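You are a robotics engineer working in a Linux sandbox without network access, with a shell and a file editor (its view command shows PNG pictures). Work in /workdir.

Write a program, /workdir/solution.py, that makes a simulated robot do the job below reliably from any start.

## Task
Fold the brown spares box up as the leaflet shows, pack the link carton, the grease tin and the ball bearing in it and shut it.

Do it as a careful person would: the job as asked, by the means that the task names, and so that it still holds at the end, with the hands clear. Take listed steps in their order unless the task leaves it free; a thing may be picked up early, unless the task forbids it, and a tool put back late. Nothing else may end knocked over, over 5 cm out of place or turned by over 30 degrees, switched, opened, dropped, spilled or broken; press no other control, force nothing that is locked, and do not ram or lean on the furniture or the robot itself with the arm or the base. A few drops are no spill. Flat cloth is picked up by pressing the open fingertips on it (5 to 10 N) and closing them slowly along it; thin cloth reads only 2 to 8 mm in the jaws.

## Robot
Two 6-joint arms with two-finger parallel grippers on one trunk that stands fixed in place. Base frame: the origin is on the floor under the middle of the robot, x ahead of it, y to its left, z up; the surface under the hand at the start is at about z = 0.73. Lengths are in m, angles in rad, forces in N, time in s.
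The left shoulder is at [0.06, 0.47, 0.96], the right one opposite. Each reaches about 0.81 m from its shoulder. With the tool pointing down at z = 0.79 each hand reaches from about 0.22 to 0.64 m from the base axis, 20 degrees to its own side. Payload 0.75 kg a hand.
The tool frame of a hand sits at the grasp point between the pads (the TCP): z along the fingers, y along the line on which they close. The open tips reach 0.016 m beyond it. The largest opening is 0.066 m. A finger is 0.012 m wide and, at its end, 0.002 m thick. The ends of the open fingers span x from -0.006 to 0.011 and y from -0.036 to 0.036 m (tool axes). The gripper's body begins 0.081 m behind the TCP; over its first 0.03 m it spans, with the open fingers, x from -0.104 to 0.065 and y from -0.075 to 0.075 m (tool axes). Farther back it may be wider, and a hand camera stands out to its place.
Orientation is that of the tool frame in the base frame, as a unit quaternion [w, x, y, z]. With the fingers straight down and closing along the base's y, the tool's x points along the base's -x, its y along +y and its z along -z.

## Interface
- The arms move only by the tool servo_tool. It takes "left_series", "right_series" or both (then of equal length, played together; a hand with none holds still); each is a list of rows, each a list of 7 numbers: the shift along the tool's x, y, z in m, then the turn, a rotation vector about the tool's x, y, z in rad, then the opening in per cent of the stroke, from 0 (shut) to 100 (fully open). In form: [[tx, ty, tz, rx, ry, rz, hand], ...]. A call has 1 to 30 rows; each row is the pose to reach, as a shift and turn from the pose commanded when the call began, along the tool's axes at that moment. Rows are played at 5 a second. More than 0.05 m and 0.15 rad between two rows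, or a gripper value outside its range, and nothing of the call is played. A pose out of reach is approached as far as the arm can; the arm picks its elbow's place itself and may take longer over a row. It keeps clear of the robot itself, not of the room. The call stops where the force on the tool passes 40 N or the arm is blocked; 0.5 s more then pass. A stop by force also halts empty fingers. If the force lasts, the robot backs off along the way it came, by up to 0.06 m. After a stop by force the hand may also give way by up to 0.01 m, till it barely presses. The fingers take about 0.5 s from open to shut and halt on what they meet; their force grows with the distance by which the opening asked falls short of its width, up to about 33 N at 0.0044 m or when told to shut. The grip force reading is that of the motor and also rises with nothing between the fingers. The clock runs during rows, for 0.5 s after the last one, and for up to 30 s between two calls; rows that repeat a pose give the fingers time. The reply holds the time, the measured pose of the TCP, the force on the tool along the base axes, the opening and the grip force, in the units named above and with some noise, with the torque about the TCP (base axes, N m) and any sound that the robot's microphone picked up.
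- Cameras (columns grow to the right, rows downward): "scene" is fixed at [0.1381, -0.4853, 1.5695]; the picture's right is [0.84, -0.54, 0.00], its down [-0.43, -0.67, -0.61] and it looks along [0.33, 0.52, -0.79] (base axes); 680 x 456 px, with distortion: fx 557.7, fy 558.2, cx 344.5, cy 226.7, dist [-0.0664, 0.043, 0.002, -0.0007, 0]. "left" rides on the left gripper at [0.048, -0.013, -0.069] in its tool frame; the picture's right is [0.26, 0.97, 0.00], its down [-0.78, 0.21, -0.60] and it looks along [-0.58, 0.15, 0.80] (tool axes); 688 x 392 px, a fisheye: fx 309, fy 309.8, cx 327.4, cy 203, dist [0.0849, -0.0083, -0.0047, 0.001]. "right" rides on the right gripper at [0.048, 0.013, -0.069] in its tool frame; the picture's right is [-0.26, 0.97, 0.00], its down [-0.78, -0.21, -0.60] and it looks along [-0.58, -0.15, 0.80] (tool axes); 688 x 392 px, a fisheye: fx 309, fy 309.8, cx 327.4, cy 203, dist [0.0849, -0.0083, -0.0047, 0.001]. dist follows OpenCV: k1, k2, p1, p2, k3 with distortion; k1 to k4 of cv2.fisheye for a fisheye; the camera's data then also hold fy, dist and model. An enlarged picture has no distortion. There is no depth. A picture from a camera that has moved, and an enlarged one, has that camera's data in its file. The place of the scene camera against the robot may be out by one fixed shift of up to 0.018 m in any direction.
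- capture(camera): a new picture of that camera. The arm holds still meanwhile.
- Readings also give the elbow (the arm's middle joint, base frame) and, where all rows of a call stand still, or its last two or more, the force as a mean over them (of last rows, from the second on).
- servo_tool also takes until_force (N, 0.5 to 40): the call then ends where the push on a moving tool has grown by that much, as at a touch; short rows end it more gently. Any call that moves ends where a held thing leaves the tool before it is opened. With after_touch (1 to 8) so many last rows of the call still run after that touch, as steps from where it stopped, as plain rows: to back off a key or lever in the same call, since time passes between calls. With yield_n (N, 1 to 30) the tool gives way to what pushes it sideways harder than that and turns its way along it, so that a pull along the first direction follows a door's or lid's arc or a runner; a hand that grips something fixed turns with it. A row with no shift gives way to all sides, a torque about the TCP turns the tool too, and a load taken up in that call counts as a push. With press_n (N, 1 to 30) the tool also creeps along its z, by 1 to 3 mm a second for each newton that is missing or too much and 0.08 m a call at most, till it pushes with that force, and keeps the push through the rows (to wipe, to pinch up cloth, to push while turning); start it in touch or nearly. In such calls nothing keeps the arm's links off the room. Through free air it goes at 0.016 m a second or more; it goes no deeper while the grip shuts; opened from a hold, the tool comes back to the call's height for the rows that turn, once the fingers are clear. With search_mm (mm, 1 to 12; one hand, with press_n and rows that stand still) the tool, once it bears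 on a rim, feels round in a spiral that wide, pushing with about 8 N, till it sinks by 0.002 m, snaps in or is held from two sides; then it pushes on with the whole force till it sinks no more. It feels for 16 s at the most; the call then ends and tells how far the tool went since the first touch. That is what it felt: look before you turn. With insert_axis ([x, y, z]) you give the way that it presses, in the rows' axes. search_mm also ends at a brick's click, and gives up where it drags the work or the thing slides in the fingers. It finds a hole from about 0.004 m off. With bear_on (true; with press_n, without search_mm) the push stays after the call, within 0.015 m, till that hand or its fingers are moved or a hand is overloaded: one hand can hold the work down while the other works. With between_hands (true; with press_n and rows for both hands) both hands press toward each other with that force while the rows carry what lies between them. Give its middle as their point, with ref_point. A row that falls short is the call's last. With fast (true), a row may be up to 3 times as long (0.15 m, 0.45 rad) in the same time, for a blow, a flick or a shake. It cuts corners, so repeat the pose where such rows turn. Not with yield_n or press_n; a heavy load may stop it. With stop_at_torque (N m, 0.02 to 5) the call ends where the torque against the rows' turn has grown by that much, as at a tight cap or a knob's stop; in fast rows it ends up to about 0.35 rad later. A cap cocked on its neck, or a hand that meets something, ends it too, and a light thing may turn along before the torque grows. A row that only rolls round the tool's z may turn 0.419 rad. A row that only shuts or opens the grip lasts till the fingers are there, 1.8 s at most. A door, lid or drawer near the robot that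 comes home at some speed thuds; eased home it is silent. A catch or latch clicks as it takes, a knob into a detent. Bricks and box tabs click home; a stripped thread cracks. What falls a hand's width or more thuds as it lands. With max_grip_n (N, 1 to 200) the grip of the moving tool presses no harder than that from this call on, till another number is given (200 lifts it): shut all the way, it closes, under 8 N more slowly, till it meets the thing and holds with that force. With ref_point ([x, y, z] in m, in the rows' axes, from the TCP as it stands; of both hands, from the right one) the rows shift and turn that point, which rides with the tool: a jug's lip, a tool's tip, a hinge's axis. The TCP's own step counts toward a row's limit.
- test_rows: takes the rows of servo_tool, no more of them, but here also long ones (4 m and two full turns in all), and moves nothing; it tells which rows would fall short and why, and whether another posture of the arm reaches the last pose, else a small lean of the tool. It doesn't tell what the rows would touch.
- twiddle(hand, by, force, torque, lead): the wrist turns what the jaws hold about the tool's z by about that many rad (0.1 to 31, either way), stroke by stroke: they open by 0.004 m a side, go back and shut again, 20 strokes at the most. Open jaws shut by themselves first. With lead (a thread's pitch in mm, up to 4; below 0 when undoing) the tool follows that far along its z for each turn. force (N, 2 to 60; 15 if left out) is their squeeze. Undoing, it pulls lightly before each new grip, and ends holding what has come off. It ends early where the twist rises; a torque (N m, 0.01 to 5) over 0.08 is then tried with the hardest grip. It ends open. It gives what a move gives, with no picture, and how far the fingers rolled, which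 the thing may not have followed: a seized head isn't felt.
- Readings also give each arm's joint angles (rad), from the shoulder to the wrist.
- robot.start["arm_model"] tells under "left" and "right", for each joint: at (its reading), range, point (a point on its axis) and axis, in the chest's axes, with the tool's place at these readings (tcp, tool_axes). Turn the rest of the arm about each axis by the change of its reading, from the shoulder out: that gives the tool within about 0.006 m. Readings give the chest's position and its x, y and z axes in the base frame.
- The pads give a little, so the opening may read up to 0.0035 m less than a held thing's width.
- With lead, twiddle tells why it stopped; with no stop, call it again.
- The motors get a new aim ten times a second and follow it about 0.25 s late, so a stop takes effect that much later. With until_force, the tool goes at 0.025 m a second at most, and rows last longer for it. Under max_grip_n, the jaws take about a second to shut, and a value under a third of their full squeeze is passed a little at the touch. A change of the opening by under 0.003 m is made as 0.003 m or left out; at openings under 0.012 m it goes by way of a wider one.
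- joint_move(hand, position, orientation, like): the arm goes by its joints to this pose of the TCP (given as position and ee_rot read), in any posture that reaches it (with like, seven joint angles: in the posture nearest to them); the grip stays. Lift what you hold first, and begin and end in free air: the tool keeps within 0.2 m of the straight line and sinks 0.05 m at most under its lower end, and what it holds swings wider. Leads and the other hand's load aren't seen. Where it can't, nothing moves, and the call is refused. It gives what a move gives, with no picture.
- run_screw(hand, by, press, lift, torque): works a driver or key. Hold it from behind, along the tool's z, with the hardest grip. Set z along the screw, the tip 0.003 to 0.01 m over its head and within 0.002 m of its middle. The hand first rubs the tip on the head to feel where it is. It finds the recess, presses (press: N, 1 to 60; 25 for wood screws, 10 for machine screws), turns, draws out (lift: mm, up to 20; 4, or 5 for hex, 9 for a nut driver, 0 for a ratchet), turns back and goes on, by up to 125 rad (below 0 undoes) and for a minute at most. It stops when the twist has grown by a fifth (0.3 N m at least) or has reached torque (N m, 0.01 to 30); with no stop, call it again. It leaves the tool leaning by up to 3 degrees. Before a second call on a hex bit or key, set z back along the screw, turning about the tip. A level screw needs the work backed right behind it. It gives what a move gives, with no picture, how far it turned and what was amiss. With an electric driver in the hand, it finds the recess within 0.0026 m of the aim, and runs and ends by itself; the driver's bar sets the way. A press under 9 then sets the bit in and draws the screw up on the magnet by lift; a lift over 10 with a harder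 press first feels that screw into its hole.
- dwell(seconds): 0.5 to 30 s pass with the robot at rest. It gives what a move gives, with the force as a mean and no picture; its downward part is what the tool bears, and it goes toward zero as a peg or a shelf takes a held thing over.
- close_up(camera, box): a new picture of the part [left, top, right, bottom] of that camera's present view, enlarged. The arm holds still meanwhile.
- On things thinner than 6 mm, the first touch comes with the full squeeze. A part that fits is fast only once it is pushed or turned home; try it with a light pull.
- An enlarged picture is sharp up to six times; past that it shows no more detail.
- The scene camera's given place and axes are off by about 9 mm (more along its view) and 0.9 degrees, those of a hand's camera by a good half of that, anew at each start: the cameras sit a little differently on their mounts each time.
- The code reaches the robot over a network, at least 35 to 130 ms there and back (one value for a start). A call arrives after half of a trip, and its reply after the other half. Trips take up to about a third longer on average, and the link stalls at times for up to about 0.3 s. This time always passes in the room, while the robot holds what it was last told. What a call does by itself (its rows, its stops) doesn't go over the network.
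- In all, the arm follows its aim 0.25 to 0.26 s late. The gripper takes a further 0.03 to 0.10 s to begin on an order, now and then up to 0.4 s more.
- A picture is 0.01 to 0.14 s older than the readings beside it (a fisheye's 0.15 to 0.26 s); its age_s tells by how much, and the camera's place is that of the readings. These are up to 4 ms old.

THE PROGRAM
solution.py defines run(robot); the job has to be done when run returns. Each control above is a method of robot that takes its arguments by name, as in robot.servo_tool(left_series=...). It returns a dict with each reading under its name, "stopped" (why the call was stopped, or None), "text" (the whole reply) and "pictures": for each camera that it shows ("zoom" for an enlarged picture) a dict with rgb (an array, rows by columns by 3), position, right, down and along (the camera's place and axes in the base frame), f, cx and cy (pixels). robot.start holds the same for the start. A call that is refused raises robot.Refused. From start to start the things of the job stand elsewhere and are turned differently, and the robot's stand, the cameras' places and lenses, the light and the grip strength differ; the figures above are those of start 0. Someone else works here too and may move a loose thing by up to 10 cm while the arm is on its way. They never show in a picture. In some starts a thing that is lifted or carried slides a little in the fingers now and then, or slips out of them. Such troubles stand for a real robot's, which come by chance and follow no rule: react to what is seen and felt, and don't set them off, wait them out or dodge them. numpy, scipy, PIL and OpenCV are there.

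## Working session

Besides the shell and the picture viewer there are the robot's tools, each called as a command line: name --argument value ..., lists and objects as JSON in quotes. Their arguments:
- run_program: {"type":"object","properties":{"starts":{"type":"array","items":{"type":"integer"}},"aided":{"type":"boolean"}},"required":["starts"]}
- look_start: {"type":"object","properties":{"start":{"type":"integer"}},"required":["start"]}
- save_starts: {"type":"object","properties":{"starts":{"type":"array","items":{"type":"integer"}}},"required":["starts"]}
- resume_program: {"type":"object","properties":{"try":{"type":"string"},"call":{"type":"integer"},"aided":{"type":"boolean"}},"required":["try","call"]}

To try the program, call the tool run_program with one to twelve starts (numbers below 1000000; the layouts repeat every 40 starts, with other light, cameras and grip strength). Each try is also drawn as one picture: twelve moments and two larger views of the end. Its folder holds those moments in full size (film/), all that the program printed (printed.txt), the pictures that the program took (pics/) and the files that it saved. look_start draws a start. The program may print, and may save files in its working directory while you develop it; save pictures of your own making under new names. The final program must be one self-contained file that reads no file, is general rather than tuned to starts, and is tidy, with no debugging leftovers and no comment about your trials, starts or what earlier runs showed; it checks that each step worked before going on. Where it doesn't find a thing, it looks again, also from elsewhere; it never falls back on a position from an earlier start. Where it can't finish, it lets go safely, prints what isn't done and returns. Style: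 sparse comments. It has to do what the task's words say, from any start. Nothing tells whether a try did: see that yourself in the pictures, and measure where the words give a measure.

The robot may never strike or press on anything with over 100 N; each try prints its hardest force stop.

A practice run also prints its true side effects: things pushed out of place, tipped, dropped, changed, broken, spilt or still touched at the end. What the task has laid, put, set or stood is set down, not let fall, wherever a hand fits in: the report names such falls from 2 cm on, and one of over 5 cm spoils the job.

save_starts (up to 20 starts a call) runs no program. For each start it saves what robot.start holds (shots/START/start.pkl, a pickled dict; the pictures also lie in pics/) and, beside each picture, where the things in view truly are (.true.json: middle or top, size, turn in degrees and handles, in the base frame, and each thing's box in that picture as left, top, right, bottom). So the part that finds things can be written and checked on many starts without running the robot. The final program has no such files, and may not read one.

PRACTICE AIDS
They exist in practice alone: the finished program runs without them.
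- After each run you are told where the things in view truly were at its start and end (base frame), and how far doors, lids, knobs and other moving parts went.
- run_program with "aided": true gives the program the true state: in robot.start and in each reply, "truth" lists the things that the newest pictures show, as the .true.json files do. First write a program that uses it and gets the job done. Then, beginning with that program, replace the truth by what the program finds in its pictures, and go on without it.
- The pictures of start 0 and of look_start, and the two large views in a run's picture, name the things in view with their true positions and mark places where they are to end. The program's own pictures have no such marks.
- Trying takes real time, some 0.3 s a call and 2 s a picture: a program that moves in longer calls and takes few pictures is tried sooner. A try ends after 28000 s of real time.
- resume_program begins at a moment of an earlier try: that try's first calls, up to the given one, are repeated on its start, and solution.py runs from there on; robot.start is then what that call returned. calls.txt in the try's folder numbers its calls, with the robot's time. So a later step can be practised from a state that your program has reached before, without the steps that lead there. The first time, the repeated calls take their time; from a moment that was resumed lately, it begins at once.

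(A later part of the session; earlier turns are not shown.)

```bash
cd /workdir && cat dev/core.py dev/model.py dev/rig.py dev/calib.py
```

```text
import re

import numpy as np
import cv2
from scipy.spatial import ConvexHull
from scipy.spatial.transform import Rotation as Rot

UP = np.array([0.0, 0.0, 1.0])
TIP = 0.016


def unit(v):
    v = np.asarray(v, float)
    return v / np.linalg.norm(v)


def frame(R=None, p=(0, 0, 0)):
    T = np.eye(4)
    if R is not None:
        T[:3, :3] = R
    T[:3, 3] = p
    return T


def rot(axis, deg):
    return Rot.from_rotvec(unit(axis) * np.radians(deg)).as_matrix()


def inv(T):
    return frame(T[:3, :3].T, -T[:3, :3].T @ T[:3, 3])


def apply(T, pts):
    return np.asarray(pts, float) @ T[:3, :3].T + T[:3, 3]


def rotvec(R):
    return Rot.from_matrix(R).as_rotvec()


def axes(z, y):
    """Tool axes with the fingers along z, closing as nearly as possible along y."""
    z = unit(z)
    y = unit(np.asarray(y, float) - z * np.dot(y, z))
    return np.column_stack([np.cross(y, z), y, z])


def blend(A, B, s):
    R = A[:3, :3] @ Rot.from_rotvec(s * rotvec(A[:3, :3].T @ B[:3, :3])).as_matrix()
    return frame(R, (1 - s) * A[:3, 3] + s * B[:3, 3])


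def planar(x, y, yaw, z=0.73):
    return frame(rot(UP, yaw), (x, y, z))


def read_pose(reply, hand):
    w, x, y, z = reply[hand + '_ee_rot']
    return frame(Rot.from_quat([x, y, z, w]).as_matrix(), reply[hand + '_position'])


class Camera:
    def __init__(self, pic):
        self.rgb = pic['rgb']
        R = np.column_stack([pic['right'], pic['down'], pic['along']]).astype(float)
        self.T = frame(Rot.from_matrix(R).as_matrix(), pic['position'])
        self.f = np.array([pic['f'], pic.get('fy', pic['f'])], float)
        self.c = np.array([pic['cx'], pic['cy']], float)
        self.model = pic.get('model')
        self.dist = np.array(pic.get('dist', []), float)

    def pixels(self, P):
        """Pixels of points given in the camera's axes."""
        P = np.asarray(P, float)
        x, y, z = P[..., 0], P[..., 1], P[..., 2]
        k = self.dist
        if self.model == 'fisheye':
            r = np.maximum(np.hypot(x, y), 1e-9)
            t = np.minimum(np.arctan2(r, z), 1.55)
            s = t * (1 + t**2 * (k[0] + t**2 * (k[1] + t**2 * (k[2] + t**2 * k[3])))) / r
            u, v = x * s, y * s
        else:
            z = np.maximum(z, 1e-3)
            u, v = x / z, y / z
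            if len(k):
                r2 = np.minimum(u * u + v * v, 2.0)
                s = 1 + r2 * (k[0] + r2 * (k[1] + r2 * k[4]))
                u, v = (u * s + 2 * k[2] * u * v + k[3] * (r2 + 2 * u * u),
                        v * s + k[2] * (r2 + 2 * v * v) + 2 * k[3] * u * v)
        return np.stack([u, v], -1) * self.f + self.c

    def project(self, P):
        return self.pixels(apply(inv(self.T), P))

    def rays(self, px):
        """Unit rays in the base frame through these pixels."""
        px = np.asarray(px, float).reshape(-1, 2)
        n = (px - self.c) / self.f
        if self.model == 'fisheye':
            k = self.dist
            r = np.maximum(np.linalg.norm(n, axis=1), 1e-9)
            t = r.copy()
            for _ in range(12):
                t = r / (1 + t**2 * (k[0] + t**2 * (k[1] + t**2 * (k[2] + t**2 * k[3]))))
            d = np.column_stack([n * (np.sin(t) / r)[:, None], np.cos(t)])
        else:
            if len(self.dist):
                n = cv2.undistortPoints(n[:, None], np.eye(3), self.dist)[:, 0]
            d = np.column_stack([n, np.ones(len(n))])
            d /= np.linalg.norm(d, axis=1)[:, None]
        return d @ self.T[:3, :3].T

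    def on_plane(self, px, z):
        d = self.rays(px)
        return self.T[:3, 3] + d * ((z - self.T[2, 3]) / np.minimum(d[:, 2], -1e-6))[:, None]
TABLE = 0.73
CARD = 3.0


def card_panels():
    """Panels of the blank in mm: parent, hinge point, hinge axis, outline, and which of its edges are cut."""
    P = {
        'base': (None, (0, 0), (1, 0), [(-81.5, -86.6), (81.5, -86.6), (81.5, 86.6), (-81.5, 86.6)], []),
        'front': ('base', (0, -86.6), (-1, 0), [(-82, -136.6), (82, -136.6), (82, -86.6), (-82, -86.6)], [1, 3]),
        'top': ('front', (0, -136.6), (-1, 0), [(-78.5, -143.3), (78.5, -143.3), (78.5, -136.6), (-78.5, -136.6)], []),
        'inner': ('top', (0, -143.3), (-1, 0),
                  [(-75.7, -190), (-62, -190), (-60, -192.9), (-29, -192.9), (-27, -190), (27, -190), (29, -192.9),
                   (60, -192.9), (62, -190), (75.7, -190), (78.3, -143.3), (-78.3, -143.3)], [2, 4, 6, 9, 11]),
        'back': ('base', (0, 86.6), (1, 0), [(-81.5, 86.6), (81.5, 86.6), (81.5, 136.7), (-81.5, 136.7)], [1, 3]),
        'lid': ('back', (0, 136.7), (1, 0), [(-77, 136.7), (77, 136.7), (77, 300), (-77, 300)], []),
        'flap': ('lid', (0, 300), (1, 0), [(-71.5, 300), (71.5, 300), (60.3, 340), (-60.3, 340)], [1, 2, 3]),
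    }
    half = {
        'side': ('base', (81.5, 0), (0, -1), [(81.5, -83.2), (131.6, -83.2), (131.6, 83.2), (81.5, 83.2)], [1]),
        'fear': ('side', (0, -83.2), (-1, 0), [(83.5, -141.8), (119.5, -141.8), (129.6, -121), (129.6, -83.2), (83.5, -83.2)], [0, 1, 2]),
        'bear': ('side', (0, 83.2), (1, 0), [(84.5, 83.2), (129.5, 83.2), (129.5, 120.7), (119.5, 141.1), (84.5, 141.1)], [1, 2, 3]),
        'wing': ('lid', (77, 0), (0, -1), [(77, 142.6), (89.9, 147.5), (101.7, 159.6), (109.9, 172.2), (118.6, 189.4),
                                           (118.6, 276), (77, 292.3)], [0, 1, 2, 3, 4, 5]),
    }
    for name, (parent, at, axis, outline, cut) in half.items():
        for s in '+-':
            k = 1 if s == '+' else -1
            P[name + s] = (parent + s if parent in half else parent, (k * at[0], at[1]), (axis[0], k * axis[1]),
                           [(k * x, y) for x, y in outline], cut)
    return P


PANELS = card_panels()
SLOTS = [[(k * 26.3, -81.2), (k * 63, -81.2), (k * 63, -76.4), (k * 26.3, -76.4)] for k in (1, -1)]


def panel_frames(angles):
    """For each panel, the transform from its place in the flat blank to the box frame (m)."""
    F = {}
    for name, (parent, at, axis, _, _) in PANELS.items():
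        if parent is None:
            F[name] = np.eye(4)
            continue
        a = angles.get(name, 0.0)
        if a:
            p = np.array([*at, CARD / 2]) / 1000
            R = rot([*axis, 0], a)
            F[name] = F[parent] @ frame(R, p - R @ p)
        else:
            F[name] = F[parent]
    return F


def on_panel(name, x, y, angles, z=CARD / 2):
    return apply(panel_frames(angles)[name], np.array([x, y, z]) / 1000)


def edge_samples(spacing=6.0):
    """Points along the cut edges: panel name, place and outward normal in the flat blank."""
    out = []
    loops = [(n, p[3], p[4], 1) for n, p in PANELS.items()] + [('base', s, [0, 1, 2, 3], -1) for s in SLOTS]
    for name, outline, cut, sense in loops:
        V = np.array(outline, float)
        area = np.sum(V[:, 0] * np.roll(V[:, 1], -1) - V[:, 1] * np.roll(V[:, 0], -1))
        for i in cut:
            a, b = V[i], V[(i + 1) % len(V)]
            length = np.linalg.norm(b - a)
            n = np.array([b[1] - a[1], a[0] - b[0]]) / length * np.sign(area) * sense
            m = max(1, int(round(length / spacing)))
            out += [(name, a + (b - a) * (k + 0.5) / m, n, sense < 0) for k in range(m)]
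    return (np.array([o[0] for o in out]), np.array([o[1] for o in out]), np.array([o[2] for o in out]),
            np.array([o[3] for o in out]))


CARTON, TIN, BEARING = 'link carton', 'grease tin', 'ball bearing'
HEIGHT = 0.018
THINGS = {CARTON: dict(size=(0.072, 0.042), grip=8, spot=(0, 38)),
          TIN: dict(size=(0.052, 0.052), grip=16, spot=(-35, -21)),
          BEARING: dict(size=(0.047, 0.047), grip=20, spot=(35, -22))}
HANDS = ('left', 'right')
STROKE = 0.066
DOWN = np.array([0.0, 0.0, -1.0])
STIFFNESS = np.array([68.0, 240.0, 220.0, 60.0, 130.0, 30.0])
PLAY = np.array([0.005, 0.010, 0.006, 0.004, 0.004, 0.005])


class Trouble(Exception):
    pass


class Arm:
    """Turns true poses of a hand into the poses that its readings and orders use, and back."""

    def __init__(self, start, hand):
        self.hand = hand
        self.chain = Chain(start, hand)
        self.offset, self.lean, self.trim = np.zeros((3, 6))
        self.play, self.lags = PLAY, []
        self.mount = MOUNT[hand]
        self.read(start)
        self.resume(start)
        self.grip = self.gap

    def read(self, reply):
        h = self.hand
        self.q = self.chain.solve(read_pose(reply, h), np.array(reply[h + '_joint angles'])[self.chain.used])[0]
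        self.gap = reply[h + '_finger_gap']
        self.force = np.array(reply[h + '_force'])

    def resume(self, reply):
        self.cmd, self.q_cmd, self.goal, self.push = read_pose(reply, self.hand), self.q, self.pose(), np.zeros(3)

    def pose(self):
        return self.chain.forward(self.q + self.offset)[0]

    def orders(self, rows):
        """For rows of true pose, opening and push: what to ask of the soft joints, with a lead for their friction."""
        out, lean = [], self.lean
        q = last = self.q + self.offset
        for T, gap, push in rows:
            q, miss = self.chain.solve(T, q)
            if miss > 0.004:
                raise Trouble(f'the {self.hand} hand cannot reach {T[:3, 3].round(3)}')
            want = q + self.chain.jacobian(q)[1][:3].T @ push / STIFFNESS
            lean, last = np.clip(lean + (want - last) / 0.002, -1, 1), want
            q_cmd = want - self.offset + self.trim + self.play * lean
            out.append(dict(cmd=self.chain.forward(q_cmd)[0], q_cmd=q_cmd, lean=lean, goal=T, grip=gap, push=push))
        return out

    def learn(self):
        """After a move in free air: fits each joint's sag and friction to the lags seen so far."""
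        self.lags.append((self.lean, self.q_cmd - self.q, self.q))
        lean, lag, _ = np.array(self.lags).transpose(1, 2, 0)
        weight = (np.abs(lean) > 0.95) * np.maximum(0.85 ** np.arange(len(self.lags))[::-1], 0.25)
        fits = [np.linalg.solve((A * w) @ A.T + np.diag([0.5, 1.0]), (A * w) @ e + [0, p])
                for A, w, e, p in zip(np.stack([np.ones_like(lean), lean], 1), weight, lag, PLAY)]
        self.trim, self.play = np.array(fits).T


class Rig:
    def __init__(self, robot):
        self.robot = robot
        self.arms = {h: Arm(robot.start, h) for h in HANDS}
        self.scene = Camera(robot.start['pictures']['scene'])
        self.scene_pose = self.scene.T
        self.reply = robot.start

    def take(self, reply):
        self.reply = reply
        for arm in self.arms.values():
            arm.read(reply)

    def anchor(self, hand):
        """Gives the present order once more in absolute terms, so that later shifts count from a known pose."""
        arm = self.arms[hand]
        x, y, z, w = Rot.from_matrix(arm.cmd[:3, :3]).as_quat().tolist()
        self.take(self.robot.joint_move(hand=hand, position=arm.cmd[:3, 3].tolist(), orientation=[w, x, y, z],
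                                        like=self.reply[hand + '_joint angles']))

    def play(self, paths, step=0.025, turn=0.1, hold=0, free=False, carrying=False, **options):
        """Moves the hands through equally long lists of (true pose, opening in m, push in N)."""
        rows = {h: [(self.arms[h].goal, self.arms[h].grip, self.arms[h].push)] for h in paths}
        for goals in zip(*paths.values()):
            legs = {h: (rows[h][-1], (T, rows[h][-1][1] if gap is None else gap, np.zeros(3) if push is None else np.array(push, float)))
                    for h, (T, gap, push) in zip(paths, goals)}
            n = max(max(np.linalg.norm(A[:3, 3] - B[:3, 3]) / step, np.linalg.norm(rotvec(A[:3, :3].T @ B[:3, :3])) / turn, 0.1)
                    + np.linalg.norm(f - e) / 6 for (A, _, e), (B, _, f) in legs.values())
            n = int(np.ceil(n - 0.02))
            for h, ((A, a, e), (B, b, f)) in legs.items():
                rows[h] += [(blend(A, B, s), a + (b - a) * s, e + (f - e) * s) for s in np.arange(1, n + 1) / n]
        rows = {h: r[1:] + r[-1:] * hold for h, r in rows.items()}
        while rows[h]:
            orders = {h: self.arms[h].orders(r)[:30] for h, r in rows.items()}
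            series = {}
            for h in paths:
                steps = [(inv(self.arms[h].cmd) @ o['cmd'], o['grip']) for o in orders[h]]
                series[h + '_series'] = [[*D[:3, 3].tolist(), *rotvec(D[:3, :3]).tolist(), float(np.clip(100 * gap / STROKE, 0, 100))]
                                         for D, gap in steps]
            reply = self.robot.servo_tool(**series, **options)
            short = re.search(r'.*out of reach.*', reply['text'])
            stop = reply['stopped'] or (short[0] if short else '')
            row = re.search(r'row (\d+)', stop)
            done = min(int(row[1]), len(orders[h])) if row else len(orders[h])
            self.take(reply)
            for h in paths:
                vars(self.arms[h]).update(orders[h][done - 1])
                if stop:
                    self.arms[h].resume(reply)
            if stop and (carrying or 'left the tool' not in stop):
                raise Trouble(stop)
            rows = {h: r[min(done, len(r) - bool(stop)):] for h, r in rows.items()}
        if free:
            for h in paths:
                self.arms[h].learn()

    def move(self, hand, *goals, gap=None, push=None, **options):
        self.play({hand: [g if isinstance(g, tuple) else (g, gap, push) for g in goals]}, **options)

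    def settle(self, hand, T, gap=None, tolerance=0.0015, tries=2, **options):
        """Goes to a pose in free air and takes out what the arm lags."""
        arm = self.arms[hand]
        self.move(hand, T, gap=gap, free=True, **options)
        for _ in range(tries):
            if np.linalg.norm(T[:3, 3] - arm.pose()[:3, 3]) < tolerance:
                break
            arm.trim = arm.trim + 0.6 * (arm.chain.solve(T, arm.q)[0] - arm.q - arm.offset)
            self.move(hand, T)

    def hand_picture(self, hand):
        cam = Camera(self.robot.capture(camera=hand)['pictures'][hand])
        arm = self.arms[hand]
        cam.T = arm.pose() @ arm.mount
        return cam

    def scene_picture(self, centre=None, width=None):
        """The scene camera's picture, or the part of it that shows this width round a point."""
        if centre is None:
            cam = Camera(self.robot.capture(camera='scene')['pictures']['scene'])
        else:
            rows, cols = self.scene.rgb.shape[:2]
            u, v = self.scene.pixels(apply(inv(self.scene_pose), centre))
            w = min(width * self.scene.f[0] / np.linalg.norm(self.scene_pose[:3, 3] - centre), cols) / 2
            h = w * rows / cols
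            u, v = np.clip(u, w, cols - w), np.clip(v, h, rows - h)
            box = [int(u - w), int(v - h), int(u + w), int(v + h)]
            cam = Camera(self.robot.close_up(camera='scene', box=box)['pictures']['zoom'])
        cam.T = self.scene_pose
        return cam
PARK = {h: frame(axes(DOWN, [0, 1, 0]), [0.27, 0.52 * k, 1.0]) for h, k in zip(HANDS, (1, -1))}


def yaw_of(T):
    return np.degrees(np.arctan2(T[1, 0], T[0, 0]))


def view_poses(arm, box, count):
    """Reachable poses in free air that show the hand camera much of the blank, with the wrist's angles well spread."""
    rng = np.random.default_rng(0)
    cam = arm.lens
    hidden = finger_shadow(cam, arm.mount, STROKE).astype(np.float32)
    outline = apply(box, np.column_stack([EDGES[1] / 1000, np.zeros(len(EDGES[1]))]))
    body = [[x, y, z] for x in (-0.105, 0.065) for y in (-0.075, 0.075) for z in (-0.08, -0.13)] + [[0, 0, -0.24]]
    found = []
    for _ in range(4000):
        roll = rng.uniform(-1.6, 1.6)
        R = axes([rng.uniform(-0.5, 0.8), rng.uniform(-0.9, 0.9), -1], [np.sin(roll), np.cos(roll), 0])
        T = frame(R, [rng.uniform(0.25, 0.5), box[1, 3] + rng.uniform(-0.22, 0.3), rng.uniform(0.82, 0.92)])
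        P = apply(T, body)
        if (P[:, 0].min() < 0.2 and P[:, 2].min() < 0.88) or P[:, 0].max() > 0.55:
            continue
        if np.linalg.norm(apply(T, [0, 0, -0.2]) - arm.chain.shoulder) > 0.58:
            continue
        uv = cam.pixels(apply(inv(T @ arm.mount), outline))
        if np.sum(in_picture(cam, uv, 25) & (sample(hidden, uv[None])[0] < 0.5)) < 140:
            continue
        q, miss = arm.chain.solve(T, arm.q)
        if miss < 1e-3 and q[4] > 0.55 and abs(q[3]) < 1.0 and abs(q[5]) < 2.3:
            found.append((T, q))
            if len(found) == 50:
                break
    if len(found) < count:
        raise Trouble(f'the {arm.hand} hand finds no good views of the blank')
    Q = np.array([q for _, q in found]) * [2, 1.5, 1, 1.2, 1, 0.6]
    chosen = [int(np.argmin(np.linalg.norm(Q - Q.mean(0), axis=1)))]
    while len(chosen) < count:
        chosen.append(int(np.argmax(np.linalg.norm(Q[:, None] - Q[chosen], axis=2).min(1))))
    return [found[i][0] for i in chosen[:1] + sorted(chosen[1:], key=lambda i: Q[i, 5])]


def solve_calibration(rig, views, mounts, box):
    """Joint offsets, camera mounts and the blank's place that explain all views of it."""
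    views = [v for v in views if v['points'] >= 60]

    def unpack(x):
        parts = {h: (x[3 + 12 * i:9 + 12 * i], mounts[h] @ nudge(x[9 + 12 * i:15 + 12 * i])) for i, h in enumerate(HANDS)}
        return box @ planar(x[0], x[1], np.degrees(x[2]), 0), parts

    def residual(x):
        B, parts = unpack(x)
        out = []
        for v in views:
            offset, mount = parts[v['hand']]
            D = inv(v['T']) @ inv(rig.arms[v['hand']].chain.forward(v['q'] + offset)[0] @ mount) @ B
            out.append(v['weight'] @ np.r_[D[:3, 3], cv2.Rodrigues(D[:3, :3])[0][:, 0]])
        return np.concatenate(out)

    prior = np.r_[0.03, 0.03, 0.05, ([0.025, 0.02, 0.02, 0.05, 0.05, 0.05] + [0.001] * 3 + [0.005] * 3) * 2]
    x = np.zeros(27)
    for scale in (12, 4, 2):
        x, _ = gauss_newton(residual, x, prior, scale, 2)
    B, parts = unpack(x)
    for h, (offset, mount) in parts.items():
        rig.arms[h].offset, rig.arms[h].mount = offset, mount
    for v, r in zip(views, residual(x).reshape(-1, 6)):
        v['miss'] = np.linalg.norm(r)
    return B


def fit_view(rig, view, box, search):
    arm, cam = rig.arms[view['hand']], view['cam']
    cam.T = arm.chain.forward(view['q'] + arm.offset)[0] @ arm.mount
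    hidden = finger_shadow(cam, arm.mount, STROKE)
    if search:
        place, _ = search_blank(cam, box[:2, 3], 0.07, yaw_of(box) + np.arange(-8, 9, 2))
        T, cov, n = fit_flat(cam, inv(cam.T) @ planar(*place), hidden)
    else:
        T, cov, n = fit_flat(cam, inv(cam.T) @ box, hidden, (5, 3, 2))
    if n >= view.get('points', 0) * 0.9:
        view.update(T=T, points=n, miss=np.inf)
        if n:
            view['weight'] = np.linalg.cholesky(np.linalg.inv(2 * cov + np.diag([3e-4] * 3 + [1e-3] * 3) ** 2)).T


def calibrate(rig):
    """Finds the blank and learns from it where the hands and the cameras truly are."""
    rig.play({h: [(PARK[h], STROKE, None)] for h in HANDS}, step=0.035)
    for h in HANDS:
        rig.anchor(h)
    cam = rig.scene_picture()
    place, score = search_blank(cam, (0.42, 0.1), 0.25, range(-40, 41, 2))
    if score < 0.3:
        raise Trouble('the blank is not in view')
    box = planar(*place)
    views, mounts = [], dict(MOUNT)
    for h in HANDS:
        arm = rig.arms[h]
        arm.lens = Camera(rig.robot.start['pictures'][h])
        fits = []
        for T in view_poses(arm, box, 8):
            rig.move(h, T, step=0.035, turn=0.12, hold=1, free=True)
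            view = dict(hand=h, cam=rig.hand_picture(h), q=arm.q)
            if not fits or max(f[1] for f in fits) < 0.97:
                fits.append(fit_mount(view['cam'], h, arm.gap))
                arm.mount = mounts[h] = max(fits, key=lambda f: f[1])[0]
            fit_view(rig, view, box, True)
            views.append(view)
        rig.move(h, PARK[h], step=0.035, turn=0.12, free=True)
    for _ in range(2):
        box = solve_calibration(rig, views, mounts, box)
        for view in views:
            fit_view(rig, view, box, False)
    box = solve_calibration(rig, views, mounts, box)
    cam = rig.scene_picture(apply(box, [0, 0.07, 0]), 0.7)
    place, _ = search_blank(cam, box[:2, 3], 0.08, yaw_of(box) + np.arange(-4, 5, 2))
    T, _, n = fit_flat(cam, inv(cam.T) @ planar(*place), prior=(0.02, 0.02))
    rig.scene_pose = box @ inv(T)
    for arm in rig.arms.values():
        arm.goal = arm.pose()
    rig.views = [(v['hand'][0], v['points'], round(v['miss'], 1)) for v in views] + [n]
    return box
```

```bash
cd /workdir && cat dev/moves.py dev/pack.py
```

```text
AX, AY = np.array([1.0, 0.0, 0.0]), np.array([0.0, 1.0, 0.0])
WRIST, REACH = 0.216, 0.565
ACROSS = {'left': AX, 'right': -AX}


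def stance(close, tilt=0.0, lean=0.0):
    """Tool axes that close along close, with the hand tilted to its camera's side and then leant toward close."""
    R = axes(DOWN, close)
    return rot(np.cross(UP, close), lean) @ rot(np.cross(UP, R[:, 0]), tilt) @ R


def fingertip(R, k, gap):
    """From the TCP to the middle of finger k's end (0: between the fingers), at the height of its lower corner."""
    return R @ [0.0033, k * gap / 2, TIP] - UP * 0.00485 * abs(R[2, 0])


class Hands(Rig):
    """Moves that are given in mm in the box's frame."""

    def at(self, p, R, k=0, gap=0.0):
        return self.box @ frame(R, np.asarray(p, float) / 1000 - fingertip(R, k, gap))

    def tip(self, hand, k=0):
        T = inv(self.box) @ self.arms[hand].pose()
        return (T[:3, 3] + fingertip(T[:3, :3], k, self.arms[hand].gap)) * 1000

    def force(self, f):
        return self.box[:3, :3] @ np.asarray(f, float)

    def travel(self, hand, T, gap=None, height=0.11):
        """Up, across and down to a pose."""
        start = self.arms[hand].goal
        up, over = (frame(A[:3, :3], [*A[:2, 3], max(TABLE + height, A[2, 3])]) for A in (start, T))
        self.move(hand, (up, None, None), (over, gap, None), (T, gap, None), step=0.03, free=True)

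    def park(self, *hands):
        for hand in hands:
            self.travel(hand, PARK[hand], STROKE, 0.16)

    def press(self, hand, T, force, gap=None):
        """Sets the fingertips down where T expects the surface, and bears on it."""
        arm = self.arms[hand]
        self.travel(hand, frame(p=UP * 0.025) @ T, gap)
        self.settle(hand, frame(p=UP * 0.007) @ T)
        self.move(hand, frame(p=DOWN * 0.002) @ T, step=0.005, hold=1)
        C = frame(T[:3, :3], arm.pose()[:3, 3])
        if force:
            self.move(hand, C, push=DOWN * force, hold=1)
        return C

    def lift_off(self, hand, by=0.02):
        arm = self.arms[hand]
        C = frame(arm.goal[:3, :3], arm.pose()[:3, 3])
        self.move(hand, C, frame(p=UP * by) @ C, step=0.012)

    def drag(self, hand, goal, spot=(0, 30), tilt=20):
        """Slides the box to a pose under two fingertips."""
        self.hold(hand, spot, stance(ACROSS[hand], tilt), 10, STROKE)
        self.slide(goal)
        self.lift_off(hand)

    def slide(self, goal):
        hand, force, held = self.holder
        way = goal[:3, 3] - self.box[:3, 3]
        self.move(hand, goal @ inv(held), push=DOWN * 10 + 4.5 * way / max(np.linalg.norm(way), 0.01), step=0.012, turn=0.04, hold=1)
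        self.move(hand, goal @ inv(held), push=DOWN * force, hold=1)
        self.follow()

    def follow(self):
        hand, _, held = self.holder
        B = self.arms[hand].pose() @ held
        self.box = planar(*B[:2, 3], yaw_of(B))

    def pry(self, hand, close, hinge, out, length, tilt=0, turn=42):
        """Raises a flat panel: one finger bears on the card behind the crease, the other squeezes the edge, and the hand rolls."""
        arm, out = self.arms[hand], np.asarray(out, float)
        k = -int(np.sign(np.dot(close, out)))
        span = min(length + 15, 66) / 1000
        spot = np.r_[hinge, CARD] + (length - span * 1000) * out
        load = DOWN * 18 - self.force(out * 3)

        def pose(lean, gap, shift=(0, 0, 0)):
            return self.at(spot + shift, stance(close, tilt, k * lean), k, gap)

        self.press(hand, pose(-4.5, span, 6 * out + 2 * UP), 0, span)
        self.move(hand, pose(-4.5, span, 2 * UP), step=0.003, hold=1)
        self.move(hand, pose(-2.2, span), gap=span, push=load, hold=1)
        self.move(hand, pose(-2.2, span - 0.002), gap=0, push=load, hold=4, max_grip_n=12)
        spot, held = self.tip(hand, k), arm.gap
        for leans, pace in (((4, 10, 16), 0.015), ((25, 34, turn), 0.035)):
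            if arm.gap * 1000 < length + 3:
                break
            self.move(hand, *[pose(a, held - 0.001 * length * (a / 140) ** 2) for a in leans], gap=0, push=load, turn=pace)
        R = arm.goal[:3, :3]
        T = frame(R, apply(self.box, self.tip(hand, k) / 1000) - fingertip(R, k, STROKE))
        self.move(hand, T, gap=STROKE, push=DOWN * 5, hold=1, max_grip_n=200)
        self.move(hand, T @ frame(p=[0, 0, -0.03]), step=0.012)

    def stick(self, hand, p, least=0):
        """A stance for this point: the hand is tilted toward its own shoulder as far as its reach asks."""
        d = apply(inv(self.box), self.arms[hand].chain.shoulder) - np.asarray(p, float) / 1000
        for tilt in range(least, 50, 2):
            R = stance([d[1], -d[0], 0], tilt)
            if np.linalg.norm(d + R[:, 2] * WRIST) < REACH:
                break
        return R

    def against(self, name, angles, spot, R, k=0, gap=0.0, level=False):
        """The pose in which finger k (0: both) just touches the outside of a panel, its tip level with a spot of it."""
        F = panel_frames(angles)[name]
        T = frame(R, apply(F, np.r_[spot, 0] / 1000) - R @ [0.0033, k * gap / 2, TIP])
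        V = np.array([finger_hull(gap, side) for side in ([k] if k else [-1, 1])])
        s = np.linspace(0, 1, 40)[:, None, None, None]
        P = apply(inv(F) @ T, (V[:, :4] * (1 - s) + V[:, 4:8] * s).reshape(-1, 3))
        way = -unit(F[:3, 2] * [1, 1, not level])
        hull = ConvexHull(np.array(PANELS[name][3]) / 1000).equations
        faces = np.vstack([np.insert(hull, 2, 0, axis=1), [0, 0, -1, 0]])
        depth = -(P @ faces[:, :3].T + faces[:, 3])
        shift = (depth / np.maximum(faces[:, :3] @ F[:3, :3].T @ way, 1e-6))[depth[:, :-1].min(1) > 0].min(1).max()
        return self.box @ frame(p=shift * way) @ T

    def hold(self, hand, spot, R, force=20, gap=0.0):
        self.press(hand, self.at([*spot, CARD], R), force, gap)
        self.holder = (hand, force, inv(self.arms[hand].pose()) @ self.box)

    def work(self, hand, rows, **options):
        """Moves one hand through rows of (pose, opening, push) while the holding hand bears against the push."""
        other, force, _ = self.holder
        stay = self.arms[other].goal
        self.play({hand: rows, other: [(stay, None, DOWN * force - (0 if f is None else f * [0.7, 0.7, 0])) for _, _, f in rows]}, **options)
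        self.follow()
class Packer(Hands):
    def fingers_at(self, p, height, R):
        return frame(R, [*p[:2], TABLE + height] - fingertip(R, 0, 0))

    def rake(self, name, goal):
        """Slides a thing over the table under two fingertips."""
        start = self.things[name][:2, 3]
        way = np.r_[goal - start, 0]
        d = self.arms['right'].chain.shoulder - [*start, TABLE + HEIGHT]
        for tilt in range(0, 44, 2):
            R = stance([d[1], -d[0], 0], tilt)
            if np.linalg.norm(d + R[:, 2] * WRIST) < REACH - 0.01:
                break
        C = self.press('right', self.fingers_at(start, HEIGHT, R), 5, 0.028)
        self.move('right', frame(p=way) @ C, push=DOWN * 6 + 2.5 * unit(way), step=0.012, hold=1)
        self.lift_off('right')

    def grasp(self, name):
        T = self.things[name]
        R = stance(T[:3, 1] * np.sign(T[1, 1]) if name == CARTON else AY)
        self.travel('right', self.fingers_at(T[:3, 3], HEIGHT + 0.03, R), STROKE)
        self.settle('right', self.fingers_at(T[:3, 3], HEIGHT + 0.008, R))
        self.move('right', self.fingers_at(T[:3, 3], 0.002, R), step=0.008, hold=1)
        self.move('right', self.arms['right'].goal, gap=0, hold=6, max_grip_n=THINGS[name]['grip'])
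        return abs(self.arms['right'].gap - THINGS[name]['size'][1]) < 0.005

    def put_in(self, name):
        spot, R = THINGS[name]['spot'], stance(AY)
        start = self.arms['right'].goal
        self.move('right', frame(p=UP * 0.08) @ start, self.at([*spot, 82], R), step=0.015, turn=0.07, carrying=True)
        self.move('right', self.at([*spot, 28], R), step=0.012, carrying=True)
        self.move('right', self.at([*spot, 4], R), step=0.006, hold=1, carrying=True)
        self.move('right', self.arms['right'].goal, gap=THINGS[name]['size'][1] + 0.009, hold=2, max_grip_n=200)
        self.move('right', self.at([*spot, 82], R), step=0.02)
```

```bash
cd /workdir && cat dev/job.py dev/lid.py dev/lab.py dev/e17.py
```

```text
CREASE = 0.0016


class Job(Packer):
    def fold_side(self, s, top=152, wait=10):
        """Over-bends a side that already stands off the table. CREASE is a crease's torque per degree of the bend."""
        name = 'side+' if s > 0 else 'side-'
        self.hold('right', (-22 * s, -50), stance(-AX, 42), gap=STROKE)
        R = stance(AX, 22, 8 * s)
        now = self.angles[name]

        def row(a, extra=0.7):
            c, z = np.cos(np.radians(a)), np.sin(np.radians(a))
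            inward = np.array([-s * z, 0, c])
            if a <= 90:
                p = np.array([s * (81.5 + 50 * c), 20, 1.5 + 50 * z]) - 1.5 * inward + 10 * unit(R[:, 2] * [1, 0, 1])
            else:
                p = np.array([s * (81.5 + 40 * c), 20, 1.5 + 40 * z]) - 1.5 * inward
            load = min(CREASE * a, 0.0034 * (a - now)) / 0.045 + extra * np.clip(a - 135, 0, 14)
            return self.at(p, R, s, STROKE), STROKE, self.force(inward * max(load, 0))

        start = frame(p=self.force([s * 0.014, 0, 0])) @ row(now)[0]
        self.travel('left', start, STROKE)
        self.work('left', [row(a) for a in np.linspace(now, 110, 7)], step=0.01)
        self.work('left', [row(a) for a in np.linspace(120, top, 4)], step=0.008, hold=1)
        self.peek('top', 'left', s)
        if wait:
            self.take(self.robot.dwell(seconds=wait))
            self.peek('waited', 'left', s)
        self.work('left', [row(a, 0) for a in (135, 115, 95)] + [(row(70)[0], STROKE, None)], step=0.014)

    def fold_ear(self, hand, name, top=140):
        """A pad pushes the ear in near the floor, where it hardly leans on the side; then the shut fingers over-bend it."""
        s, end = (1 if name[-1] == '+' else -1), (1 if name[0] == 'b' else -1)
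        sense = int(ACROSS[hand][0])

        def row(a, load=1.0):
            angles = {**self.angles, name: a}
            late = np.clip((a - 40) / 50, 0, 1)
            R = stance(ACROSS[hand], 25 if hand == 'left' else 40, -sense * (2 + 14 * late * (s > 0)))
            gap = 0.03 * np.clip((115 - a) / 30, 0, 1)
            spot = (s * (95 + 10 * late), end * (127 - 4 * late))
            T = self.against(name, angles, spot, R, s * sense * (a < 85), gap, level=True)
            return T, gap, self.force(panel_frames(angles)[name][:3, 2] * load * np.clip((a - now) / 50, 0, 1.5))

        now = self.angles.get(name, 0)
        self.travel(hand, frame(p=self.force([s * 0.012, 0, 0])) @ row(now)[0], 0.03)
        self.work(hand, [row(a) for a in np.linspace(now, top, 12)], step=0.012, hold=2)
        self.peek('top', hand)
        self.work(hand, [(row(a, 0)[0], 0.0, None) for a in (115, 90)], step=0.016)
        self.move(hand, frame(p=self.force([0, end * 0.02, 0])) @ self.arms[hand].goal)

    def crease_inner(self, x=-28, tilt=0):
        """Bends the inner wall's two stiff creases while the front wall is held flat."""
        def row(bend, lean, gap, load):
            angles = dict(top=0.7 * bend, inner=0.3 * bend)
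            T = self.against('inner', angles, (x, -179), stance(AY, tilt, -lean), -1, gap)
            return T, gap, self.force(panel_frames(angles)['inner'][:3, 2] * load)

        self.hold('left', (10, -108), stance(AX, 42), 25)
        edge = on_panel('inner', 0, -190, self.angles, 0) * 1000
        R = stance(AY, tilt, -32)
        self.travel('right', self.at([x, edge[1] - 9, 12], R, -1, STROKE), STROKE)
        self.settle('right', self.at([x, edge[1] - 7, 2], R, -1, STROKE))
        under = self.at([x, edge[1] + 0.6 * edge[2], 2], R, -1, STROKE), STROKE, None
        path = [(30, 36, 0.06, 2), (45, 42, 0.045, 3), (60, 46, 0.03, 4), (80, 48, 0.018, 5), (100, 48, 0.015, 6), (120, 48, 0.015, 7), (135, 48, 0.015, 8)]
        self.work('right', [under] + [row(*p) for p in path], step=0.008, hold=2)
        self.peek('top', 'right', -1, 0.3, (0, -100, 30))
        self.work('right', [row(bend, 48, gap, 0) for bend, gap in ((110, 0.015), (80, 0.018), (55, 0.03))], step=0.012)

    def lift_front(self, x=-10, tilt=20, top=76):
        """Takes the upright inner wall between the fingers and pulls the front wall off the table by it."""
        bend, inner = self.angles['top'] + self.angles['inner'], self.angles['inner']

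        def row(front, gap, load):
            slope = bend + front * (98 - bend) / top
            angles = dict(front=front, top=slope - front - inner, inner=inner)
            p = on_panel('inner', x, -170, angles) * 1000
            return self.at(p, stance(AY, tilt, slope - 90)), gap, self.force(panel_frames(angles)['front'][:3, 2] * load)

        start = row(self.angles.get('front', 0), 0.03, 0)[0]
        self.travel('right', start @ frame(p=[0, 0, -0.035]), 0.03)
        self.work('right', [(start, 0.03, None)], step=0.012)
        self.work('right', [(start, 0.0, None)], hold=4, max_grip_n=20)
        self.work('right', [row(a, 0.0, 5) for a in np.linspace(10, top, 6)], step=0.008, hold=1)
        self.peek('lift', 'right', 0, 0.3, (0, -100, 30))
        self.work('right', [row(a, 0.0, 0) for a in (60, 38)], step=0.012)
        self.work('right', [row(38, 0.04, 0)], hold=1, max_grip_n=200)
        self.move('right', row(38, 0.04, 0)[0] @ frame(p=[0, 0, -0.04]))

    def roll_in(self, x=-25, tilt=25):
        """The upper finger leans the inner wall over, the lower one stands the front up behind it; then they squeeze."""
        def row(front, slope, lean, spare, load):
            bend = slope - front
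            angles = dict(front=front, top=min(0.8 * bend, 92), inner=max(0.2 * bend, bend - 92))
            F, R = panel_frames(angles), stance(AY, tilt * (1 - lean / 48), -lean)
            tip = on_panel('inner', x, -178, angles, 0)
            wall = (apply(F['front'], [[x / 1000, y, 0] for y in np.linspace(-0.138, -0.09, 49)]) - tip) @ R
            gap = np.clip(-wall[wall[:, 2] < max(wall[0, 2] + 1e-4, 0), 1].min() + spare / 1000, 0, STROKE)
            return self.against('inner', angles, (x, -178), R, 1, gap), gap, self.force(load)

        front, bend = self.angles['front'], self.angles['top'] + self.angles['inner']
        first = row(front, front + bend, 48, 30, (0, 0, 0))
        self.travel('right', frame(p=self.force([0, -0.012, 0])) @ first[0], first[1])
        self.work('right', [first, row(front + 10, 122, 48, 25, (0, 2, -1)), row(50, 140, 48, 15, (0, 2, -2)), row(54, 154, 48, 8, (0, 2, -3))], step=0.01)
        path = [(56, 157, 48, 0, (0, 3, -2)), (72, 159, 48, 0, (0, 4, -1)), (87, 163, 46, 0, (0, 5, 0)), (88, 178, 38, 0, (0, 4, -2)), (88, 195, 27, 0, (0, 4, -5)),
                (89, 215, 14, 0, (0, 3, -6)), (89, 238, 4, 0, (0, 3, -3)), (90, 258, 2, 0, (0, 3, 0)), (90, 270, 1, -2, (0, 3, 0))]
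        for p in path:
            self.work('right', [row(*p)], step=0.008, hold=1)
            self.peek(str(p[:2]), 'right', 1, 0.3, (0, -80, 40))
class Lid(Job):
    def fold_up(self, name, along, R, gap, top, wait=0):
        """Over-bends a panel that already stands off the table. CREASE is a crease's torque per degree of the bend."""
        _, hinge, axis, outline, _ = PANELS[name]
        out = np.array([-axis[1], axis[0]])
        width = np.max((np.array(outline) - hinge) @ out)
        k, now = int(np.sign(R[:2, 1] @ out)), self.angles[name]

        def row(a, extra=0.7):
            spot = hinge + np.abs(axis) * along + out * (width - min(10 / np.sin(np.radians(min(a, 90))), 22))
            load = min(CREASE * a, 0.0034 * (a - now)) * 1000 / (width - 5) + extra * np.clip(a - 135, 0, 14)
            push = panel_frames({name: a})[name][:3, 2] * max(load, 0)
            return self.against(name, {name: a}, spot, R, k, gap, level=a < 90), gap, self.force(push)

        self.travel('left', frame(p=self.force([*out * 0.014, 0])) @ row(now)[0], gap)
        self.work('left', [row(a) for a in np.linspace(now, min(top, 110), 7)], step=0.01)
        self.work('left', [row(a) for a in np.linspace(min(top, 120), top, 4)], step=0.008, hold=1)
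        if wait:
            self.take(self.robot.dwell(seconds=wait))
        self.peek('top', 'left', k, 0.35, (0, 240, 20))
        self.work('left', [row(a, 0) for a in np.linspace(top - 20, top - 55, 3)] + [(row(top - 85)[0], gap, None)], step=0.014)
import pickle, time, os
SHORT = lambda n: n.replace('brown spares box ', '').replace('left', 'L').replace('right', 'R').replace(' ', '')
np.set_printoptions(suppress=True, linewidth=200)

class Spy:
    """Development wrapper: counts calls and keeps the truth."""
    def __init__(self, robot):
        self._r, self.start, self.n, self.truth, self.log, self.seen = robot, robot.start, 0, {}, [], []
        self.Refused = robot.Refused
        self._note(robot.start, 'start', {})
    def _note(self, r, name, kw):
        if r.get('truth'):
            self.seen = r['truth']
            for t in r['truth']: self.truth[t['name']] = t
        self.log.append((self.n, name, kw, {k: v for k, v in r.items() if k != 'pictures'}))
    def __getattr__(self, name):
        def call(**kw):
            r = getattr(self._r, name)(**kw); self.n += 1; self._note(r, name, kw)
            for line in r['text'].split('\n'):
                if line and not re.match(r'(time|left_|right_|chest|.*joints allow|.*times; it has|.*picture|.*\.png)', line): print('  TEXT', self.n, line[:260])
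            return r
        return call

class Lab(Lid):
    def checkpoint(self, name):
        d = {k: v for k, v in self.__dict__.items() if k not in ('robot', 'reply', 'arms', 'scene')}
        d['_arms'] = {h: {k: (v.__dict__ if k in ('chain', 'lens') else v) for k, v in a.__dict__.items()} for h, a in self.arms.items()}
        d['_scene'], d['_n'], d['_truth'] = self.scene.__dict__, self.robot.n, self.robot.truth
        pickle.dump(d, open(f'ck_{name}.pkl', 'wb')); print('checkpoint', name, 'call', self.robot.n)
    @classmethod
    def restore(cls, robot, path):
        d = pickle.load(open(path, 'rb')); g = cls.__new__(cls)
        def mk(c, dd):
            o = c.__new__(c); o.__dict__.update(dd); return o
        g.__dict__.update({k: v for k, v in d.items() if k[0] != '_'})
        g.robot, g.reply, g.scene = Spy(robot), robot.start, mk(Camera, d['_scene'])
        g.robot.n = d['_n']; g.robot.truth = {**d['_truth'], **g.robot.truth}
        g.arms = {h: mk(Arm, {k: mk(Chain, v) if k == 'chain' else mk(Camera, v) if k == 'lens' else v for k, v in a.items()}) for h, a in d['_arms'].items()}
        for a in g.arms.values(): a.lags = [l if len(l) == 3 else (*l, np.zeros(6)) for l in a.lags]
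        if not hasattr(g, 'gauge'): g.gauge = g.box @ inv(g.true_box())
        return g
    def dump(self):
        pickle.dump(self.robot.log, open('log.pkl', 'wb'))
    def true_box(self):
        b = self.robot.truth['brown spares box']
        return getattr(self, 'gauge', np.eye(4)) @ planar(b['centre'][0], b['centre'][1], b['yaw'])
    def look(self, tag='', h=None, k=0, size=0.5, at=(0, 0, 30), keep=False):
        seen = []
        for c, w in ((at, size),):
            self.scene_picture(apply(self.box, np.array(c) / 1000), w); seen += self.robot.seen
        b = inv(self.box) @ self.true_box(); B = self.robot.truth['brown spares box']
        now = {NAMES[t['name'][17:]]: t['now'] for t in seen if 'now' in t and t['name'][17:] in NAMES}
        self.angles = {**getattr(self, 'angles', {}), **now}
        print(tag, '' if h is None else f"tip {self.tip(h, k).round(1)} F {self.arms[h].force} gap {self.arms[h].gap * 1000:.0f}", '|',
              ' '.join(f'{n}={v:.0f}' for n, v in sorted(now.items()) if abs(v) > 1.5 and n[:4] not in self.mute), '?' * (14 - len(now)), '| off', (b[:2, 3] * 1000).round(0), round(yaw_of(b)),
              f"z{B['centre'][2] * 1000 - 731:.0f} tilt{B['tilt']}" if B['tilt'] or B['centre'][2] > 0.7325 else '')
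        if not keep: self.box = self.true_box()
    def see_things(self, tag=''):
        self.things = {}
        for n in THINGS:
            t = self.robot.truth[n]
            self.scene_picture(np.array(t['centre']), 0.25); t = self.robot.truth[n]
            self.things[n] = self.gauge @ planar(*t['centre'][:2], t['yaw'])
        print(tag, [(self.robot.truth[n]['centre'], self.robot.truth[n]['yaw']) for n in THINGS])
    trace = ''; mute = ()
    def tipzoom(self, h, k, w=60):
        a = self.arms[h]; u, v = a.lens.pixels(apply(inv(a.mount), [0.003, k * a.gap / 2, TIP]))
        self.robot.close_up(camera=h, box=[int(u - w), int(v - w * .6), int(u + w), int(v + w * .6)])
    def play(self, paths, **kw):
        try: super().play(paths, **kw)
        finally:
            for h in paths:
                if h[0] in self.trace and not kw.get('free'):
                    a = self.arms[h]; R = (inv(self.box) @ a.pose())[:3, :3]; e = np.degrees(rotvec(a.goal[:3, :3].T @ a.pose()[:3, :3]))
                    f = lambda v: ','.join(f'{x:.1f}' for x in v)
                    print(f"   {self.robot.n}{h[0]} {f(self.tip(h, -1))} / {f(self.tip(h, 1))} g{a.gap * 1000:.1f}/{self.reply[h + '_grip_force']:.0f} F{','.join(f'{x:.0f}' for x in a.force)} d{','.join(f'{x:.0f}' for x in (a.pose() - a.goal)[:3, 3] * 1000)} r{f(e)}")
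    def peek(self, *a, **k): self.look(*a, keep=True, **k)
NAMES = {'left side': 'side-', 'right side': 'side+', 'left front ear': 'fear-', 'right front ear': 'fear+', 'left back ear': 'bear-', 'right back ear': 'bear+',
         'front wall': 'front', 'wall top': 'top', 'inner wall': 'inner', 'back wall': 'back', 'lid': 'lid', 'lid flap': 'flap', 'left lid wing': 'wing-', 'right lid wing': 'wing+'}
def run(robot):
    g = Lab.restore(robot, '/workdir/runs/052_start12/ck_wings.pkl'); g.mute = ('bear', 'side', 'fear', 'top', 'inne', 'fron')
    see = lambda t, **k: g.look(t, size=0.3, at=(0, 240, 10), **k)
    a = g.arms['left']; a.lags = [l for l in a.lags if np.abs(l[1]).max() < 0.05]; g.anchor('left'); a.learn()
    for s, n in ((-1, 'wing-'),):
        g.hold('right', (-22 if s > 0 else 34, 173), stance(AX, -22), 20, 0.045)
        g.trace = 'l'
        g.fold_up(n, 254, stance(AX, 20 if s > 0 else 10, 7 * s), STROKE, 152, 0)
        g.park('left'); g.lift_off('right'); see(n)
    g.checkpoint('wings')
    g.hold('right', (0, 170), stance(AX, -23), 20, 0.045)
    g.fold_up('flap', 0, stance(AY, 0, 20), 0.04, 160, 2)
    g.park('left', 'right'); see('flap')
    g.checkpoint('flap')
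```

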